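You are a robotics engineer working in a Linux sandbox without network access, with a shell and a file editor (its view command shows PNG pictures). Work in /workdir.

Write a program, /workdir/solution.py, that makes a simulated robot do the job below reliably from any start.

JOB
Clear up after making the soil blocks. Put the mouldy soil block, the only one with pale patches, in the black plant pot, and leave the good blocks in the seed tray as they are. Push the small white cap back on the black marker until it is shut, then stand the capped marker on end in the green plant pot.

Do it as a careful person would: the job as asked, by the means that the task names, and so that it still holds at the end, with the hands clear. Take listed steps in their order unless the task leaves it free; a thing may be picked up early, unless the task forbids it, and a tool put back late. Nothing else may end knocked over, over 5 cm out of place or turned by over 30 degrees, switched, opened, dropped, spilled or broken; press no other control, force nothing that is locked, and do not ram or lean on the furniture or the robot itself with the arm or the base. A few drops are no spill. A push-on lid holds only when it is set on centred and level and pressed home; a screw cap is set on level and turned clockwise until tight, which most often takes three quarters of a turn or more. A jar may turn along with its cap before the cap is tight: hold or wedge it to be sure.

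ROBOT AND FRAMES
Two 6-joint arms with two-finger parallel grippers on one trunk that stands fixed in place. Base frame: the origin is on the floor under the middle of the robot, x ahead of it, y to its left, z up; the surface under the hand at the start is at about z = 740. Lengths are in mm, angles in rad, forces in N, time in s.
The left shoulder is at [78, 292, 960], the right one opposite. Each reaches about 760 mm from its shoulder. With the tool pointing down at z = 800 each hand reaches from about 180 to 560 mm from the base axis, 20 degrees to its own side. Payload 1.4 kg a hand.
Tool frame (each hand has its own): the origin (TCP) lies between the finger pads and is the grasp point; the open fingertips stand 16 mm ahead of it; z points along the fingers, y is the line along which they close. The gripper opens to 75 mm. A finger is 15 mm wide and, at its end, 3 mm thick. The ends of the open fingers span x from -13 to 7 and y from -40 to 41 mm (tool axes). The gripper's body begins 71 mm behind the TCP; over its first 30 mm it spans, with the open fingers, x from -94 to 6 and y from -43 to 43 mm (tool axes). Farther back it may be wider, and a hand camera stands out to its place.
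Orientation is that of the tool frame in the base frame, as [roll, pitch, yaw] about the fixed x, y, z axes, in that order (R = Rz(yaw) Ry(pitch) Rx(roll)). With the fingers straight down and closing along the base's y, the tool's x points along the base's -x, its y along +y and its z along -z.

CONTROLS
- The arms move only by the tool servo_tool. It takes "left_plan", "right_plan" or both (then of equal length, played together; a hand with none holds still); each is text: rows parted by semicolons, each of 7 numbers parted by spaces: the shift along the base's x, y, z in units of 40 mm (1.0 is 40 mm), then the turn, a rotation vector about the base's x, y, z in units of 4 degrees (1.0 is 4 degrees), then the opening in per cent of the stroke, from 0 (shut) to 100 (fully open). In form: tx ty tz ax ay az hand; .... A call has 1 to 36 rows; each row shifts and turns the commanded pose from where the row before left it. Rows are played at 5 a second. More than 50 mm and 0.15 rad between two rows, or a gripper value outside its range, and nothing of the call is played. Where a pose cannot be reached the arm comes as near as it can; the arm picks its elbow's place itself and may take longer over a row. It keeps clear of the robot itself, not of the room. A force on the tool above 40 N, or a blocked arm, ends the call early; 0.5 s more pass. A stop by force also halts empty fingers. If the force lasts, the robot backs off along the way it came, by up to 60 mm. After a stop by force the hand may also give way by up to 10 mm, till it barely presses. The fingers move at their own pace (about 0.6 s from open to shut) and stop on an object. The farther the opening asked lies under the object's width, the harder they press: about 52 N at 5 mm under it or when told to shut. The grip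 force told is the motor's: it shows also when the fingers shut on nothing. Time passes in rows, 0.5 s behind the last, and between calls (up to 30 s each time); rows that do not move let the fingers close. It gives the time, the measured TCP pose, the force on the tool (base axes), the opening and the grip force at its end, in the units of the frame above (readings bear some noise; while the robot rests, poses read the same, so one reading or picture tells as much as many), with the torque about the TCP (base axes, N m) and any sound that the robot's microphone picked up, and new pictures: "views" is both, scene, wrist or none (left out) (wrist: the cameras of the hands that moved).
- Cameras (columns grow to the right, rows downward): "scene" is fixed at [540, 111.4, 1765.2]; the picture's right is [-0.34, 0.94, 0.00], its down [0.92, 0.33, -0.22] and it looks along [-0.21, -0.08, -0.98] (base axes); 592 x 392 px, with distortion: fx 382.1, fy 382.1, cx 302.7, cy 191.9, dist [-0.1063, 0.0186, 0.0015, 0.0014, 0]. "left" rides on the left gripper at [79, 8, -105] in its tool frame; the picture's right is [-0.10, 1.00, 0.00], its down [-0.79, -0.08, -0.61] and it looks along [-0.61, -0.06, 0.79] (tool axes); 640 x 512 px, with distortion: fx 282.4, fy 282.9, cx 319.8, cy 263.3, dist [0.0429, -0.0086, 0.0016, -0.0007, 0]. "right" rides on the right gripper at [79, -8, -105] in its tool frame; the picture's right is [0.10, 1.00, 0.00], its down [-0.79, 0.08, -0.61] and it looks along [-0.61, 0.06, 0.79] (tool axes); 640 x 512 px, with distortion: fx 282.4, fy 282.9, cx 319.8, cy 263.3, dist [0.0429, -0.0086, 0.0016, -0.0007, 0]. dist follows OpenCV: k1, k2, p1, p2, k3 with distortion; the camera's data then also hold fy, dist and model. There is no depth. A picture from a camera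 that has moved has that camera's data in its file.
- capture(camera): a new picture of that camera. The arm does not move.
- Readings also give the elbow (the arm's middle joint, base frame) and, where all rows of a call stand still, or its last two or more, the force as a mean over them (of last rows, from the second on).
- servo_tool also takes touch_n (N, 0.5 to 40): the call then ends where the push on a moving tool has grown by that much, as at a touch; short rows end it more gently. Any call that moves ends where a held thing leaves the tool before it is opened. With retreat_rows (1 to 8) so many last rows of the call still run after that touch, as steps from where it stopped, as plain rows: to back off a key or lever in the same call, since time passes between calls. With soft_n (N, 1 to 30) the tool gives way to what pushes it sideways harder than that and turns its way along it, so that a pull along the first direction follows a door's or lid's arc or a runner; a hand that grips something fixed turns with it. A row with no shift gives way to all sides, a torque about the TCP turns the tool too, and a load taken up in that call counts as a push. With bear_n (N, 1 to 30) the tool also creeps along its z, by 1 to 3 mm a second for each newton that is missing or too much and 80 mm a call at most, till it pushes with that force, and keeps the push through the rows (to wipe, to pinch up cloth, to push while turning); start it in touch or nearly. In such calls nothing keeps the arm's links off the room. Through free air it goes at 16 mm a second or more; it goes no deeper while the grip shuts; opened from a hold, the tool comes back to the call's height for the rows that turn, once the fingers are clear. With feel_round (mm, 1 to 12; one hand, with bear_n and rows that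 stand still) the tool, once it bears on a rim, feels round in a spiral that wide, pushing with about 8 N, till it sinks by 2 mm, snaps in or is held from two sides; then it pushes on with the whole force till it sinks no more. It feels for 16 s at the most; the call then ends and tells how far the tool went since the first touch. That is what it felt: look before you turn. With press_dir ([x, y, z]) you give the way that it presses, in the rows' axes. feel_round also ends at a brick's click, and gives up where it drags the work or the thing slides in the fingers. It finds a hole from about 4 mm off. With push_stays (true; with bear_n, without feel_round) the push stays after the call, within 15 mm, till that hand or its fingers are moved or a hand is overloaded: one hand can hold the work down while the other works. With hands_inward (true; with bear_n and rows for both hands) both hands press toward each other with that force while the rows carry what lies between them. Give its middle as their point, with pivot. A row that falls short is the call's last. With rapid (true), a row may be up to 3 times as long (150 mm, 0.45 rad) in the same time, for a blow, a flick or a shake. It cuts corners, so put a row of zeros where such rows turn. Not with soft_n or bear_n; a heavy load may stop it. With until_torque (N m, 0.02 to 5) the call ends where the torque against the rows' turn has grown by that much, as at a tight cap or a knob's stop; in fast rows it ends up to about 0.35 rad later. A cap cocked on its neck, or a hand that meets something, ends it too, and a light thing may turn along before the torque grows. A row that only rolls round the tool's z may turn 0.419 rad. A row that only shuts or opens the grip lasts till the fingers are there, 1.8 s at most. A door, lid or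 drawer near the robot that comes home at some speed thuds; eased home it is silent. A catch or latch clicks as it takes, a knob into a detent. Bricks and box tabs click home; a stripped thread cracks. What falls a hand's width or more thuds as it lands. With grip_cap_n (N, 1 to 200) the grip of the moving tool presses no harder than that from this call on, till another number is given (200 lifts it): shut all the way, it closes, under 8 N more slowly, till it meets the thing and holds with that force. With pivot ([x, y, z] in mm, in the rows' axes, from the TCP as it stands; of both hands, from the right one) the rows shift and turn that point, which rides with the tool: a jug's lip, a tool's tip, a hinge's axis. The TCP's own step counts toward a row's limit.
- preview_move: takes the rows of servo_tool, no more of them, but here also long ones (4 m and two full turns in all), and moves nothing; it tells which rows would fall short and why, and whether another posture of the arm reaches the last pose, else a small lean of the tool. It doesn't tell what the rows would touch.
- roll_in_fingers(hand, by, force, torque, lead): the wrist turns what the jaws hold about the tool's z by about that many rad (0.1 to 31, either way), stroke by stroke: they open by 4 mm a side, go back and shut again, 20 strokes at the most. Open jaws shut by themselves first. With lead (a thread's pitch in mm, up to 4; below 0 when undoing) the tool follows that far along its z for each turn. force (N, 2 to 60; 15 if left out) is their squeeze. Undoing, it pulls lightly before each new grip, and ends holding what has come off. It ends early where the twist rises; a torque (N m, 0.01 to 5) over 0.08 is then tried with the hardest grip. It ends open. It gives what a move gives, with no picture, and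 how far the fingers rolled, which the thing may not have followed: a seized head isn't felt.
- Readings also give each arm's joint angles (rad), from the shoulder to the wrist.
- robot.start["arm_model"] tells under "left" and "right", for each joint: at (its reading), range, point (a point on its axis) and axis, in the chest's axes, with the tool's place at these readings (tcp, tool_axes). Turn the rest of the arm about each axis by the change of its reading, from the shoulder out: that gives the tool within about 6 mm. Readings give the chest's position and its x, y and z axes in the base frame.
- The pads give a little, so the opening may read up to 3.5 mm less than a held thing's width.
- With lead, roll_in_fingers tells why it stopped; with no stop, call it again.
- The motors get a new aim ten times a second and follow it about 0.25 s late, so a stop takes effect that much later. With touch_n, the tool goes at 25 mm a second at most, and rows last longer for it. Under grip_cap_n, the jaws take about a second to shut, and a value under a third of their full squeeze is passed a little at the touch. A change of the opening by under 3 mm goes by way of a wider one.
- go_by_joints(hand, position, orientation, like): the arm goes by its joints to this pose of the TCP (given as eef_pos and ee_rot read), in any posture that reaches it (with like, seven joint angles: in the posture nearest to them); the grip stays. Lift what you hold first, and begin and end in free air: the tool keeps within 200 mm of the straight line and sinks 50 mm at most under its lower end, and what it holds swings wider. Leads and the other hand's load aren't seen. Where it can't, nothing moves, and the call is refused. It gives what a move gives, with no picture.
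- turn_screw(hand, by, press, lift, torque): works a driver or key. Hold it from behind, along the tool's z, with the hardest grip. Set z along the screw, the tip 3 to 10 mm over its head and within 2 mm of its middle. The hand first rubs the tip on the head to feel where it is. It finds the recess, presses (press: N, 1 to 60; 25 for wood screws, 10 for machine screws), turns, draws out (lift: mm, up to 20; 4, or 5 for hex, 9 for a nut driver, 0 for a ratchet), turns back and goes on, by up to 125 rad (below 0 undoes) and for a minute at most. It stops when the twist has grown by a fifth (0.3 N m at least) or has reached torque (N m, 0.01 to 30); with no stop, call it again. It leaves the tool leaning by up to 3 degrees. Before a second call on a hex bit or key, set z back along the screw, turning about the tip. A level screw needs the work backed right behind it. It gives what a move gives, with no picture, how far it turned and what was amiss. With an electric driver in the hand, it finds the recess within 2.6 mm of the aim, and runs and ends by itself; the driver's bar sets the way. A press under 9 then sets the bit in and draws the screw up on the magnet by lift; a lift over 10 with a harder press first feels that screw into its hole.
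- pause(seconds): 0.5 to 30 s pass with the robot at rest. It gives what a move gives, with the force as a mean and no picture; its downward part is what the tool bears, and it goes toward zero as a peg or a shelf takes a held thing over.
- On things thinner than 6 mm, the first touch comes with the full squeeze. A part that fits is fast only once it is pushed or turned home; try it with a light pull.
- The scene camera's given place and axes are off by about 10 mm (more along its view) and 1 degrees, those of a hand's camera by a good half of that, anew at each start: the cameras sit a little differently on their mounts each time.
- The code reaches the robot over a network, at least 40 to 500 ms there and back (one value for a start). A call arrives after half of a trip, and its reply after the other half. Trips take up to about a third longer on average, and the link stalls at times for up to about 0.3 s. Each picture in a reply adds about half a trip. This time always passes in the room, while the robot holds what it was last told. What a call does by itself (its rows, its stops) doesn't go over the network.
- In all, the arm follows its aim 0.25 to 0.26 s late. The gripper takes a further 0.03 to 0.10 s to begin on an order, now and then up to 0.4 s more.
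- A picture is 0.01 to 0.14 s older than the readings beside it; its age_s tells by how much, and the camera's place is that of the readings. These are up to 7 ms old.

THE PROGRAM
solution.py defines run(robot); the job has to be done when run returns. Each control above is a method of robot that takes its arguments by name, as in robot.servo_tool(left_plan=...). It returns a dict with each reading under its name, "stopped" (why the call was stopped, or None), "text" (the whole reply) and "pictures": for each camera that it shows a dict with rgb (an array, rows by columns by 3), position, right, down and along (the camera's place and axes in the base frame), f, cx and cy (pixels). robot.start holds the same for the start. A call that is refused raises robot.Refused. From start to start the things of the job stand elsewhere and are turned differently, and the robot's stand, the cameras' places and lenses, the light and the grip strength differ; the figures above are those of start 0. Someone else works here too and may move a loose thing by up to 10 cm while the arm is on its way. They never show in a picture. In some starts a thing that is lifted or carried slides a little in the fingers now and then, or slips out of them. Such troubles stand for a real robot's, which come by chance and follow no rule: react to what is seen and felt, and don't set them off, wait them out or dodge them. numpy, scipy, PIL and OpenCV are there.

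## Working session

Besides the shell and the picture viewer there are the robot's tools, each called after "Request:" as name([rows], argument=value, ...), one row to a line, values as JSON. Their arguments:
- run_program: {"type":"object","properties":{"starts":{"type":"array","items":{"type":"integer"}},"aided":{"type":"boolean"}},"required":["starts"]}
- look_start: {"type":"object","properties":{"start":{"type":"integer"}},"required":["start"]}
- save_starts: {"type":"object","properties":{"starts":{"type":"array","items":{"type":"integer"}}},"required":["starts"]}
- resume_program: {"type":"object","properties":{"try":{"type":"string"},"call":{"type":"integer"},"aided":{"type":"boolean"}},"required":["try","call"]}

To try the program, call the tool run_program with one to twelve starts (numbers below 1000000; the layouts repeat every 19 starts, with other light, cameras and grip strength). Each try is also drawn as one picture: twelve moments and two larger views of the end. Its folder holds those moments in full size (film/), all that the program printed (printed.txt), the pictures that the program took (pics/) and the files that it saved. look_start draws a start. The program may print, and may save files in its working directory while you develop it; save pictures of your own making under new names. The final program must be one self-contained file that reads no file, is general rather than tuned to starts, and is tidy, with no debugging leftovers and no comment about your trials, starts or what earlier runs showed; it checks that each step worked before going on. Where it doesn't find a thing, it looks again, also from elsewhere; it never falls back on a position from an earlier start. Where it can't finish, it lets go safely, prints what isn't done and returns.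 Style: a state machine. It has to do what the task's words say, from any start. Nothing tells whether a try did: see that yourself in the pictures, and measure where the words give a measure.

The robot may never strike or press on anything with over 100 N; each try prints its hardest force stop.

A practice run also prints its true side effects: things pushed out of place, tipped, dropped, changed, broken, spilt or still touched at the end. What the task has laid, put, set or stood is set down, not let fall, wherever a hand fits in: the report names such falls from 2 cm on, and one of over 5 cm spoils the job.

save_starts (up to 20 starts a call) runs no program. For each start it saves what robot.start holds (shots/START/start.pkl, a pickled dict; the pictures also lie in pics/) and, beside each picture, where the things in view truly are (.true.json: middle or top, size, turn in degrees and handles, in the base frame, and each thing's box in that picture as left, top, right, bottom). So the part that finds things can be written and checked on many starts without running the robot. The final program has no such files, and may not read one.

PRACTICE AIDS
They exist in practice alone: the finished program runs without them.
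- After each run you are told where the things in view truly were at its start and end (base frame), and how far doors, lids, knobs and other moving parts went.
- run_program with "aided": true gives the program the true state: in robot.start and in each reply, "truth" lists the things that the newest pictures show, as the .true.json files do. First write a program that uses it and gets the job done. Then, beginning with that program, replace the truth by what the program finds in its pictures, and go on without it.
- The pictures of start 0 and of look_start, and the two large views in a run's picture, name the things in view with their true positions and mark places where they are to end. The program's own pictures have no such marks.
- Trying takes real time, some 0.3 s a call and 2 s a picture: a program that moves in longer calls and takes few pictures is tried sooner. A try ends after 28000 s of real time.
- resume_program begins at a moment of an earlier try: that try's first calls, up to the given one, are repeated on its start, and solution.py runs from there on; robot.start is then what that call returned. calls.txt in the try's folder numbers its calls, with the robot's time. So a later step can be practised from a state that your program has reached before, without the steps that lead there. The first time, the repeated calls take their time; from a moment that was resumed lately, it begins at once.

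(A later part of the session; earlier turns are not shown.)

```bash
cd /workdir; cut -c1-200 runs/043_start91/trace.txt | awk '/STATE place_block/{f=1} /STATE check_block/{f=0} !f || /^## STATE/'
```

```text
## STATE take_block 44
45 mv left_plan=6 | l [549.2, -12.0, 935.6] F[6.7, -4.3, -0.1] w75.0 g0
46 capture camera=left #0 t3
## search block None
47 mv left_plan=13 | l [620.7, 169.1, 943.2] F[-4.8, -0.4, -3.1] w75.0 g0
48 capture camera=left #1 t8
## search block (([832.18,  -5.98, 745.67]), ([0., 0., 1.]), 0.5928401, 0.45837533)
## optimised ('left', -0.1118841323936267) [ -3.12  71.98 -27.65  17.81  17.11  74.21   0.3 ] 287.56
## optimised ('left', 269.88811586760636) [29.98 71.85 27.56  2.97 18.81 70.35  0.49] 369.72
## optimised ('right', -0.1118841323936267) [ 2.5  71.94 26.22 17.89 15.3  72.88  0.25] 313.90
## optimised ('right', 89.88811586760637) [-29.72  71.94 -27.26   3.8   16.01  72.02   0.44] 403.26
## optimised ('left', -0.1118841323936267) [ -1.5   71.73 -27.88  17.57  17.84  71.4    0.34] 288.67
## optimised ('left', 269.88811586760636) [29.8  71.8  27.69  5.26 15.96 74.39  0.76] 370.01
## optimised ('right', -0.1118841323936267) [ 3.33 71.94 27.96 17.25 19.19 73.18  0.51] 313.91
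## optimised ('right', 89.88811586760637) [-29.73  71.97 -27.92   5.17  21.14  71.6    0.11] 401.39
## STATE drag_block 48
## optimised ('left', -1) [ 17.82  79.3   89.7   31.49 -11.98] 256.03
## optimised ('left', 1) [-17.09  79.88  84.91   9.32 -11.85] 256.52
## optimised ('right', -1) [ 13.17  77.71  86.57  21.85 -11.82] 293.39
## optimised ('right', 1) [-15.07  79.42  85.25  21.56 -12.  ] 291.21
## optimised ('left', -1) [ 16.5   79.53  87.88  23.14 -11.99] 255.89
## optimised ('left', 1) [-15.9   79.25  85.14   6.01 -11.92] 256.28
## optimised ('right', -1) [ 16.91  77.35  88.59  22.63 -12.  ] 292.35
## optimised ('right', 1) [-16.07  79.82  89.09  28.   -11.92] 290.50
## STATE draw_tray 48
## optimised ('left', -1) [ 1.57 20.83 39.9  22.04] 1.40
## optimised ('left', 1) [  3.88  21.55 -23.95  22.01] 1.86
## optimised ('right', -1) [ 18.66  54.13 -20.55  21.78] 6.51
## optimised ('right', 1) [ 7.22 45.8  16.09 21.99] 3.64
49 mv left_plan=9 | l [636.5, 77.4, 856.3] F[6.4, -1.5, 2.1] w50.1 g0
50 mv left_plan=7 | l [642.0, 60.5, 828.6] F[-12.7, 3.8, 0.2] w50.1 g0
51 mv left_plan=7 | l [651.6, 38.5, 806.3] F[-10.1, 3.3, 1.1] w50.1 g0
52 mv left_plan=2 | l [649.6, 37.5, 800.8] F[9.3, -2.0, -1.1] w50.1 g0
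## descended 0 [-0.44  0.79  1.02] 1.36
53 mv left_plan=1 | l [651.2, 37.7, 802.2] F[12.6, -2.8, -0.9] w50.1 g0
54 mv left_plan=8 grip_cap_n=30 | l [651.9, 38.0, 802.2] F[7.6, -2.5, 1.0] w12.4 g30
55 mv left_plan=4 | l [650.4, 37.8, 802.9] F[12.2, -1.8, -1.7] w12.5 g30
56 mv left_plan=7 | l [633.9, 42.1, 803.1] F[12.4, -3.9, -2.2] w12.5 g30
57 mv left_plan=5 | l [620.4, 42.6, 802.7] F[11.1, -1.6, -1.9] w12.5 g30
58 mv left_plan=4 | l [610.2, 42.3, 802.9] F[10.6, -2.5, -1.9] w12.5 g30
59 mv left_plan=5 | l [599.6, 42.1, 802.7] F[9.8, -2.9, -2.5] w12.4 g30
60 mv left_plan=5 | l [587.4, 41.8, 802.8] F[10.7, -2.0, -3.2] w12.5 g30
61 mv left_plan=4 | l [577.1, 42.2, 802.5] F[9.4, -2.3, -4.0] w12.4 g30
62 mv left_plan=1 | l [577.0, 42.5, 801.8] F[2.4, 0.0, 0.3] w12.4 g30
63 mv left_plan=4 | l [565.0, 38.8, 796.9] F[4.2, -1.4, -1.0] w50.7 g0
64 mv left_plan=6 | l [554.6, 78.8, 851.2] F[1.6, -2.1, -1.7] w50.7 g0
65 mv left_plan=1 | l [560.9, 81.2, 854.7] F[-4.3, 0.8, 0.0] w50.7 g0
66 mv left_plan=22 | l [422.2, 194.7, 985.7] F[7.4, 0.4, 2.2] w50.7 g0
67 capture camera=left #2 t72
68 mv left_plan=7 | l [486.9, 62.8, 991.3] F[-7.5, 5.2, -3.6] w50.7 g0
69 capture camera=left #3 t74
70 mv left_plan=7 | l [395.4, 17.2, 968.6] F[-1.5, 3.8, -1.2] w50.7 g0
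71 capture camera=left #4 t77
## tray (([839.26,  25.7 , 740.91]), 0.7780388, 0.793617)
## STATE take_block 71
72 mv left_plan=20 | l [263.2, 431.7, 1017.6] F[4.3, 2.0, 3.4] w74.9 g0
73 mv right_plan=20 | r [581.7, -82.9, 921.7] F[-10.2, -4.2, -2.0] w75.0 g0
74 capture camera=right #5 t84
## search block None
75 mv right_plan=4 | r [572.1, -26.7, 929.6] F[0.4, -1.1, 0.5] w75.0 g0
76 capture camera=right #6 t86
## search block (([760.57,   4.52, 745.91]), ([0., 0., 1.]), 0.59015894, 0.29414105)
## optimised ('left', 2.2474426561186163) [ -9.17  65.08 -10.78   5.22  10.91  71.89   0.46] 116.77
## optimised ('left', 272.2474426561186) [28.95 68.45 27.76  2.05 17.52 73.22  0.24] 134.96
## optimised ('right', 2.2474426561186163) [ 5.96 69.   20.23 13.15 15.59 74.22  0.26] 127.62
## optimised ('right', 92.24744265611862) [-30.    71.39 -27.78   2.59  20.81  72.37   0.28] 243.07
## optimised ('left', 2.2474426561186163) [-21.74  64.62  -1.57   5.98   8.77  74.59   0.29] 113.36
## optimised ('left', 272.2474426561186) [29.94 67.06 27.98  1.09 20.96 74.72  0.54] 133.02
## optimised ('right', 2.2474426561186163) [ 4.39 68.3  21.32 14.38 17.54 73.02  0.36] 127.81
## optimised ('right', 92.24744265611862) [-29.87  71.61 -27.97   4.8   20.32  74.86   0.53] 242.47
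## STATE drag_block 76
## optimised ('left', -1) [ 6.38 68.91 89.48  0.08 10.28] 1.18
## optimised ('left', 1) [-12.3   68.08  79.85  18.94   8.36] 1.49
## optimised ('right', -1) [-12.96  73.     9.73  58.91 -11.6 ] 116.14
## optimised ('right', 1) [-29.31  75.65  90.27  15.87  -8.37] 104.48
77 mv right_plan=22 | r [255.5, -431.9, 1017.1] F[-0.5, 0.6, -1.1] w75.0 g0
78 mv left_plan=26 | l [733.8, 1.4, 895.2] F[-13.0, 5.8, 2.6] w0.0 g35
79 capture camera=left #7 t129
80 mv left_plan=19 | l [584.4, 70.5, 932.9] F[2.9, -1.5, -1.0] w0.0 g35
81 capture camera=left #8 t135
## confirm block [-2.5  -3.19  0.  ] 0.63 1.00 rival (([-2.27, -3.31, -0.23]), 0.6292075)
82 mv left_plan=19 | l [727.6, -3.4, 899.9] F[-12.3, 4.4, 2.8] w0.0 g35
83 mv left_plan=6 | l [735.9, 0.2, 876.1] F[-5.1, 1.8, 2.8] w0.0 g35
84 mv left_plan=6 | l [739.5, 0.2, 849.8] F[-8.0, 3.1, 2.8] w0.0 g35
85 mv left_plan=6 | l [746.6, -1.2, 829.0] F[-13.3, 5.1, 4.1] w0.0 g34
86 mv left_plan=5 | l [749.2, -0.6, 807.7] F[-12.0, 4.2, 4.3] w0.0 g35
## descended 0 [1.35 0.29 0.3 ] 1.41
87 mv left_plan=4 | l [752.3, -2.2, 807.3] F[1.7, -0.2, 1.9] w0.0 g34
88 mv left_plan=6 | l [731.9, 5.9, 807.8] F[9.5, -3.2, -2.8] w0.0 g34
89 mv left_plan=6 | l [707.7, 14.0, 807.2] F[6.7, -2.1, -2.1] w0.0 g34
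90 mv left_plan=6 | l [680.3, 25.8, 797.5] F[6.2, -3.0, -0.5] w0.0 g35
91 mv left_plan=11 | l [657.6, 30.7, 892.7] F[7.9, -2.3, -2.6] w0.0 g35
92 mv left_plan=3 | l [666.8, 25.9, 918.4] F[1.7, 0.1, -0.7] w0.0 g35
## STATE take_block 92
93 mv left_plan=18 | l [566.5, 8.4, 950.4] F[-10.1, 7.2, -3.8] w75.2 g0
94 capture camera=left #9 t166
## search block None
95 mv left_plan=7 | l [614.9, 117.9, 936.6] F[0.7, -0.8, 0.0] w75.2 g0
96 capture camera=left #10 t169
## search block (([737.18,   9.02, 745.79]), ([0., 0., 1.]), 0.6962122, 0.49434176)
## optimised ('left', 2.3228895252098365) [-0.7  58.25 -3.79 16.81 20.29 70.45  0.52] 113.24
## optimised ('left', 272.32288952520986) [30.   53.54 27.38 -5.97 18.88 70.22  0.35] 19.67
## optimised ('right', 2.3228895252098365) [-1.78 59.99 18.27 14.53 19.49 74.19  0.19] 114.64
## optimised ('right', 92.32288952520983) [-29.94  71.29 -27.91   5.31  16.71  74.94   0.51] 176.35
## optimised ('left', 2.3228895252098365) [-1.29 60.43  0.61 15.13 16.78 74.51  0.25] 112.99
## optimised ('left', 272.32288952520986) [29.9  53.23 27.45 -6.17 19.17 74.23  0.18] 19.40
## optimised ('right', 2.3228895252098365) [ 2.6  63.61 10.36 12.68 18.76 73.98  0.56] 113.87
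## optimised ('right', 92.32288952520983) [-30.    71.48 -27.95   6.57  19.97  72.55   0.83] 178.63
## STATE drag_block 96
## optimised ('left', -1) [ 6.87 56.26 88.46  0.12 11.35] 0.95
## optimised ('left', 1) [-14.22  55.45  87.94   0.09  11.68] 0.93
## optimised ('right', -1) [-19.53  73.3   19.76  55.56   5.96] 107.95
## optimised ('right', 1) [-37.37  71.68  78.31  40.09  -3.97] 8.64
97 mv left_plan=17 | l [714.8, -1.6, 899.3] F[-8.9, 4.2, 0.5] w0.0 g33
98 capture camera=left #11 t211
## confirm block [-2.67 -1.34  0.  ] 0.53 1.00 rival (([-2.83, -0.3 ,  0.  ]), 0.5390115)
99 mv left_plan=6 | l [718.1, -4.2, 878.3] F[-0.1, -0.3, 1.2] w0.0 g33
100 mv left_plan=6 | l [720.6, -4.9, 851.5] F[-14.8, 7.4, 2.0] w0.0 g33
101 mv left_plan=6 | l [724.5, -4.5, 825.3] F[-15.7, 5.7, 2.7] w0.0 g33
102 mv left_plan=4 | l [727.7, -4.9, 813.0] F[-8.9, 3.2, 1.7] w0.0 g33
103 mv left_plan=1 | l [727.4, -5.9, 811.6] F[4.7, -2.9, -0.4] w0.0 g33
## descended 0 [ 0.49 -1.62  1.18] 2.06
104 mv left_plan=4 | l [732.8, -6.4, 809.5] F[-6.3, 2.8, 3.3] w0.0 g33
105 mv left_plan=6 | l [712.7, 3.6, 810.3] F[5.6, -2.7, -0.7] w0.0 g33
106 mv left_plan=6 | l [687.4, 14.4, 807.3] F[8.9, -3.7, -0.3] w0.0 g33
107 mv left_plan=6 | l [664.1, 25.1, 804.5] F[8.5, -3.8, -1.7] w0.0 g33
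108 mv left_plan=11 | l [636.7, 34.0, 895.9] F[0.2, 0.1, -4.0] w0.0 g34
109 mv left_plan=3 | l [649.6, 23.9, 922.9] F[1.5, -1.0, 0.4] w0.0 g33
## STATE take_block 109
110 mv left_plan=26 | l [544.8, -24.2, 945.5] F[-7.0, 6.7, -2.1] w75.1 g0
111 capture camera=left #12 t235
## search block None
112 mv left_plan=13 | l [619.2, 154.1, 933.1] F[6.0, -0.9, 1.9] w75.1 g0
113 capture camera=left #13 t239
## search block (([731.83,   8.11, 745.82]), ([0., 0., 1.]), 0.6767677, 0.52761906)
## optimised ('left', 0.31202283582509405) [ -0.42  51.92 -13.89  16.43  13.8   64.72   0.61] 10.75
## optimised ('left', 270.3120228358251) [29.96 53.15 27.16 -7.39 20.06 73.79  0.32] 18.73
## optimised ('right', 0.31202283582509405) [ 5.76 62.05 10.1   9.62 19.84 71.25  0.17] 113.90
## optimised ('right', 90.31202283582509) [-27.23  67.07 -27.19  -0.78  18.17  74.14   0.85] 173.22
## optimised ('left', 0.31202283582509405) [  0.24  51.27 -16.45  17.11  14.69  74.57   0.44] 9.86
## optimised ('left', 270.3120228358251) [29.81 52.78 27.48 -6.94 18.37 74.71  0.37] 17.71
## optimised ('right', 0.31202283582509405) [ 0.5  59.37 12.86 16.45 12.63 68.46  0.46] 110.09
## optimised ('right', 90.31202283582509) [-27.15  69.01 -26.02   1.2   19.45  73.36   0.31] 172.21
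## STATE drag_block 113
## optimised ('left', -1) [ 1.09 55.52 96.03  0.45 11.29] 0.93
## optimised ('left', 1) [-15.7   54.27  85.01   0.06  11.28] 0.91
## optimised ('right', -1) [-14.97  71.41  14.8   32.99  11.92] 107.57
## optimised ('right', 1) [-38.88  76.03  64.19   1.26   8.76] 101.36
114 mv left_plan=16 | l [711.4, -0.8, 902.5] F[-16.0, 7.7, 0.9] w0.0 g9
115 capture camera=left #14 t288
## confirm block [-0.51  0.29  0.  ] 0.57 1.00 rival (([-0.78,  2.02, -0.01]), 0.49440363)
116 mv left_plan=6 | l [715.4, -3.6, 886.0] F[3.6, -0.3, 1.5] w0.0 g9
117 mv left_plan=6 | l [718.4, -3.2, 859.4] F[-9.7, 5.2, 1.5] w0.0 g9
118 mv left_plan=6 | l [721.6, -3.0, 836.3] F[-11.7, 4.5, 3.4] w0.0 g9
119 mv left_plan=6 | l [724.5, -4.8, 811.4] F[-9.1, 4.0, 2.4] w0.0 g9
## descended 0 [ 0.29 -1.3   0.16] 1.34
120 mv left_plan=4 | l [728.6, -7.9, 811.1] F[4.3, -2.9, 1.7] w0.0 g8
121 mv left_plan=6 | l [710.0, 4.0, 810.9] F[10.0, -5.0, -0.8] w0.0 g9
122 mv left_plan=6 | l [681.7, 19.2, 800.3] F[3.5, -1.7, 0.2] w0.0 g9
123 mv left_plan=5 | l [663.1, 29.3, 801.3] F[9.7, -3.9, -2.5] w0.0 g9
124 mv left_plan=11 | l [641.7, 33.5, 906.4] F[-1.0, 1.2, -2.3] w0.0 g9
125 mv left_plan=2 | l [648.1, 29.7, 921.8] F[-5.2, 2.5, -1.8] w0.0 g9
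## STATE take_block 125
126 mv left_plan=25 | l [540.0, -24.1, 942.7] F[4.0, -3.5, 0.6] w75.0 g0
127 capture camera=left #15 t322
## search block None
128 mv left_plan=13 | l [619.4, 156.5, 938.9] F[15.2, -2.1, 2.1] w75.0 g0
129 capture camera=left #16 t328
## search block (([728.02,   9.94, 745.83]), ([0., 0., 1.]), 0.6392454, 0.48400563)
## optimised ('left', 7.260533492065098) [ -5.2   51.93 -14.91  14.34  14.65  73.42   0.43] 8.87
## optimised ('left', 277.2605334920651) [29.93 55.19 19.36 -4.57 18.53 74.61  0.28] 11.86
## optimised ('right', 7.260533492065098) [-0.27 60.63  3.82 17.81  8.13 72.98  0.71] 11.39
## optimised ('left', 7.260533492065098) [ -3.78  50.82 -16.41  14.59  16.69  74.3    0.41] 8.72
## optimised ('left', 277.2605334920651) [29.8  55.55 19.53 -4.68 18.61 74.97  0.38] 11.65
## optimised ('right', 7.260533492065098) [-1.37 60.32  6.69 17.65  8.52 74.32  0.48] 11.21
## STATE drag_block 129
## optimised ('left', -1) [ 6.78 53.19 88.31  0.16 11.41] 0.89
## optimised ('left', 1) [-10.67  52.11  89.98   0.19  11.59] 0.87
## optimised ('right', -1) [-11.46  71.13  17.46  15.66  11.57] 108.92
## optimised ('right', 1) [ -4.78  68.06  24.59  70.92 -11.79] 107.11
130 mv left_plan=16 | l [708.1, -3.8, 904.8] F[-10.1, 6.0, 0.9] w0.0 g34
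131 capture camera=left #17 t376
## confirm block [-2.18  2.69  0.  ] 0.49 1.00 rival (([-2.1 ,  2.62,  0.  ]), 0.49456698)
132 mv left_plan=6 | l [710.0, -1.2, 882.5] F[1.1, 0.1, 1.4] w0.0 g35
133 mv left_plan=6 | l [711.1, -0.3, 857.6] F[-3.8, 1.7, 1.0] w0.0 g34
134 mv left_plan=6 | l [715.9, -1.3, 830.3] F[-5.1, 1.7, 1.4] w0.0 g35
135 mv left_plan=4 | l [721.0, -0.1, 811.5] F[-10.4, 4.5, 2.1] w0.0 g34
## descended 0 [1.82 0.86 0.15] 2.02
136 mv left_plan=4 | l [723.8, -3.6, 810.3] F[-4.9, 2.9, 3.5] w0.0 g35
137 mv left_plan=6 | l [705.3, 6.8, 811.4] F[13.7, -7.2, -2.4] w0.0 g35
138 mv left_plan=7 | l [680.1, 19.8, 805.1] F[5.9, -3.3, -0.5] w0.0 g34
139 mv left_plan=6 | l [657.8, 32.6, 803.9] F[8.8, -3.5, -3.1] w0.0 g34
140 mv left_plan=11 | l [634.7, 36.7, 904.0] F[1.4, -0.5, -3.0] w0.0 g34
141 mv left_plan=3 | l [642.4, 31.4, 924.2] F[0.7, 0.3, -2.5] w0.0 g34
## STATE take_block 141
142 mv left_plan=25 | l [535.8, -19.8, 945.4] F[-7.4, 7.7, -3.1] w75.0 g0
143 capture camera=left #18 t393
## search block None
144 mv left_plan=13 | l [611.9, 158.6, 934.3] F[12.3, -1.7, 2.0] w75.0 g0
145 capture camera=left #19 t397
## search block (([723.41,  12.08, 745.89]), ([0., 0., 1.]), 0.63908947, 0.48210084)
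## optimised ('left', -0.0236752916405181) [ -0.94  51.31 -10.57  14.87  17.01  74.76   0.42] 5.93
## optimised ('left', 269.97632470835947) [29.09 47.96 27.7  -6.13 20.43 74.36  0.46] 17.04
## optimised ('right', -0.0236752916405181) [ 1.08 59.78 11.56 16.1  12.02 74.7   0.35] 9.17
## optimised ('right', 89.97632470835948) [-28.92  69.36 -18.89  -3.54  20.58  68.47   0.61] 171.01
146 mv left_plan=12 | l [656.8, 25.2, 886.2] F[1.5, 0.5, 1.6] w75.0 g0
147 capture camera=left #20 t409
## confirm block [0.27 1.94 0.  ] 0.50 1.00 rival (([ 0.34,  1.97, -0.  ]), 0.5036084)
148 mv left_plan=6 | l [664.8, 20.0, 859.6] F[-10.9, 6.1, -0.1] w75.0 g0
149 mv left_plan=6 | l [676.6, 15.8, 836.6] F[5.9, -3.7, 0.3] w75.0 g0
150 mv left_plan=6 | l [684.3, 10.5, 812.4] F[-17.0, 7.8, 1.4] w75.0 g0
151 mv left_plan=5 | l [692.9, 5.1, 789.1] F[-10.1, 4.8, 1.9] w75.0 g0
## descended 0 [ 0.22 -1.51 -1.19] 1.93
152 mv left_plan=1 | l [692.4, 5.2, 790.7] F[-6.9, 3.7, 1.3] w75.0 g0
153 mv left_plan=8 grip_cap_n=30 | l [693.1, 5.8, 790.5] F[-7.7, 4.3, 0.0] w45.3 g29
## gripped block 45.30 [11.03  5.85 43.21]
154 mv left_plan=9 | l [652.4, 27.8, 866.1] F[10.6, -5.5, -0.4] w45.3 g29
155 mv left_plan=2 | l [656.9, 25.1, 879.4] F[13.5, -6.7, -1.6] w45.3 g29
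## STATE place_block 155
## STATE take_block 164
## STATE place_block 180
## STATE check_block 194
195 mv right_plan=3 | r [399.3, -233.7, 930.0] F[-4.1, -0.4, -2.5] w75.2 g0
196 capture camera=right #29 t509
## confirm black pot [-1.48 -0.07  0.  ] 0.54 1.00 rival (([-1.02, -1.18,  0.05]), 0.45930007)
## mould 346.64
## potted 0.24
## STATE decide 196
## STATE return_tray 196
## optimised ('left', -1) [ 2.76 20.37 39.8  21.99] 1.38
## optimised ('left', 1) [ -0.66  21.49 -27.01  21.98] 1.98
## optimised ('right', -1) [ 25.22  54.48 -16.79  21.93] 6.89
## optimised ('right', 1) [-2.29 48.24  9.58 21.95] 3.94
197 mv right_plan=10 | r [258.0, -430.3, 1018.3] F[3.1, -0.7, 0.8] w75.2 g0
198 mv left_plan=21 | l [561.1, 81.3, 848.3] F[-2.5, 1.0, -0.1] w50.2 g0
199 mv left_plan=7 | l [570.0, 59.9, 824.3] F[-9.8, 3.2, 2.0] w50.2 g0
200 mv left_plan=7 | l [577.4, 40.6, 803.7] F[-0.4, 2.2, 1.5] w50.2 g0
201 mv left_plan=1 | l [576.1, 42.8, 798.4] F[-6.6, 0.9, 1.7] w50.2 g0
## descended 0 [ 0.35  0.96 -1.86] 2.12
202 mv left_plan=1 | l [576.1, 42.6, 798.9] F[-3.0, 1.0, 0.4] w50.2 g0
203 mv left_plan=8 grip_cap_n=30 | l [576.3, 41.2, 799.3] F[-7.7, 3.0, 0.2] w12.0 g30
204 mv left_plan=4 | l [578.3, 41.9, 798.5] F[-4.7, 2.8, 1.6] w11.9 g29
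205 mv left_plan=7 | l [594.2, 35.8, 798.2] F[-12.0, 2.7, 2.9] w11.9 g29
206 mv left_plan=5 | l [606.6, 34.6, 798.6] F[-11.7, 2.7, 2.5] w12.0 g30
207 mv left_plan=5 | l [617.4, 35.5, 798.4] F[-12.1, 2.5, 1.9] w12.0 g30
208 mv left_plan=5 | l [629.9, 34.0, 798.6] F[-12.2, 2.6, 1.6] w12.0 g30
209 mv left_plan=4 | l [640.2, 32.8, 798.8] F[-17.0, 5.2, 2.7] w12.0 g29
210 mv left_plan=1 | l [640.6, 32.6, 799.2] F[-8.4, 1.9, 1.6] w12.0 g30
211 mv left_plan=4 | l [652.1, 37.8, 800.2] F[3.4, -1.6, 0.2] w49.9 g0
## SETBACK a pose is out of the left arm's reach 
## STATE recover 211
212 pause seconds=0.5
213 mv left_plan=6 | l [628.5, 76.3, 849.8] F[13.5, -3.6, -0.7] w49.9 g0
## STATE decide 213
```

```bash
cd /workdir && cp tmp/final_v1.py solution.py && wc -l dev/*.py tmp/final_v1.py && cat dev/mk.sh && cat dev/final.py && ls runs | tail -20
```

```text
    23 dev/cam.py
     8 dev/final.py
    30 dev/kin.py
    32 dev/mini.py
   198 dev/p1_geom.py
   214 dev/p2_calib.py
   414 dev/p3_see.py
   285 dev/p4_move.py
   373 dev/p5_plan.py
   737 dev/p6_job.py
     7 dev/p7_run.py
    13 dev/x.py
    26 dev/x_cam.py
     1 dev/x_cfg.py
     5 dev/x_dog.py
    23 dev/x_drag.py
     6 dev/x_drop.py
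    12 dev/x_fric.py
    69 dev/x_main.py
     4 dev/x_p.py
    63 dev/x_push.py
    38 dev/x_rig0.py
  2146 tmp/final_v1.py
  4727 total
#!/bin/bash
# usage: mk.sh "RESUME tuple or None" "SAVE_AT" "STOP_AT" [extra part]
cd /workdir; echo "RESUME=${1:-None}; SAVE_AT='${2}'.split(); STOP_AT='${3}'.split()" > dev/x_cfg.py
bash dev/build.sh p1_geom.py p2_calib.py p3_see.py p4_move.py p5_plan.py p6_job.py $4 x_cfg.py x_main.py
import re, subprocess
parts = "p1_geom p2_calib p3_see p4_move p5_plan p6_job p7_run".split()
text = "\n\n\n".join(open(f"/workdir/dev/{p}.py").read().rstrip() for p in parts) + "\n"
text = "".join(l for l in text.splitlines(True) if not re.match(r"\s*(note\(|reaches\[-1\]\.fall)", l))
open("/workdir/solution.py", "w").write(text)
compile(text, "solution.py", "exec")
assert "note(" not in text
print(len(text.splitlines()), "lines; longest", max(map(len, text.splitlines())))
040_start106
040_start107
040_start96
040_start97
040_start98
040_start99
041_start108
041_start109
041_start110
041_start111
041_start112
041_start113
041_start114
041_start121
041_start122
041_start123
041_start127
041_start129
042_start91
043_start91
```

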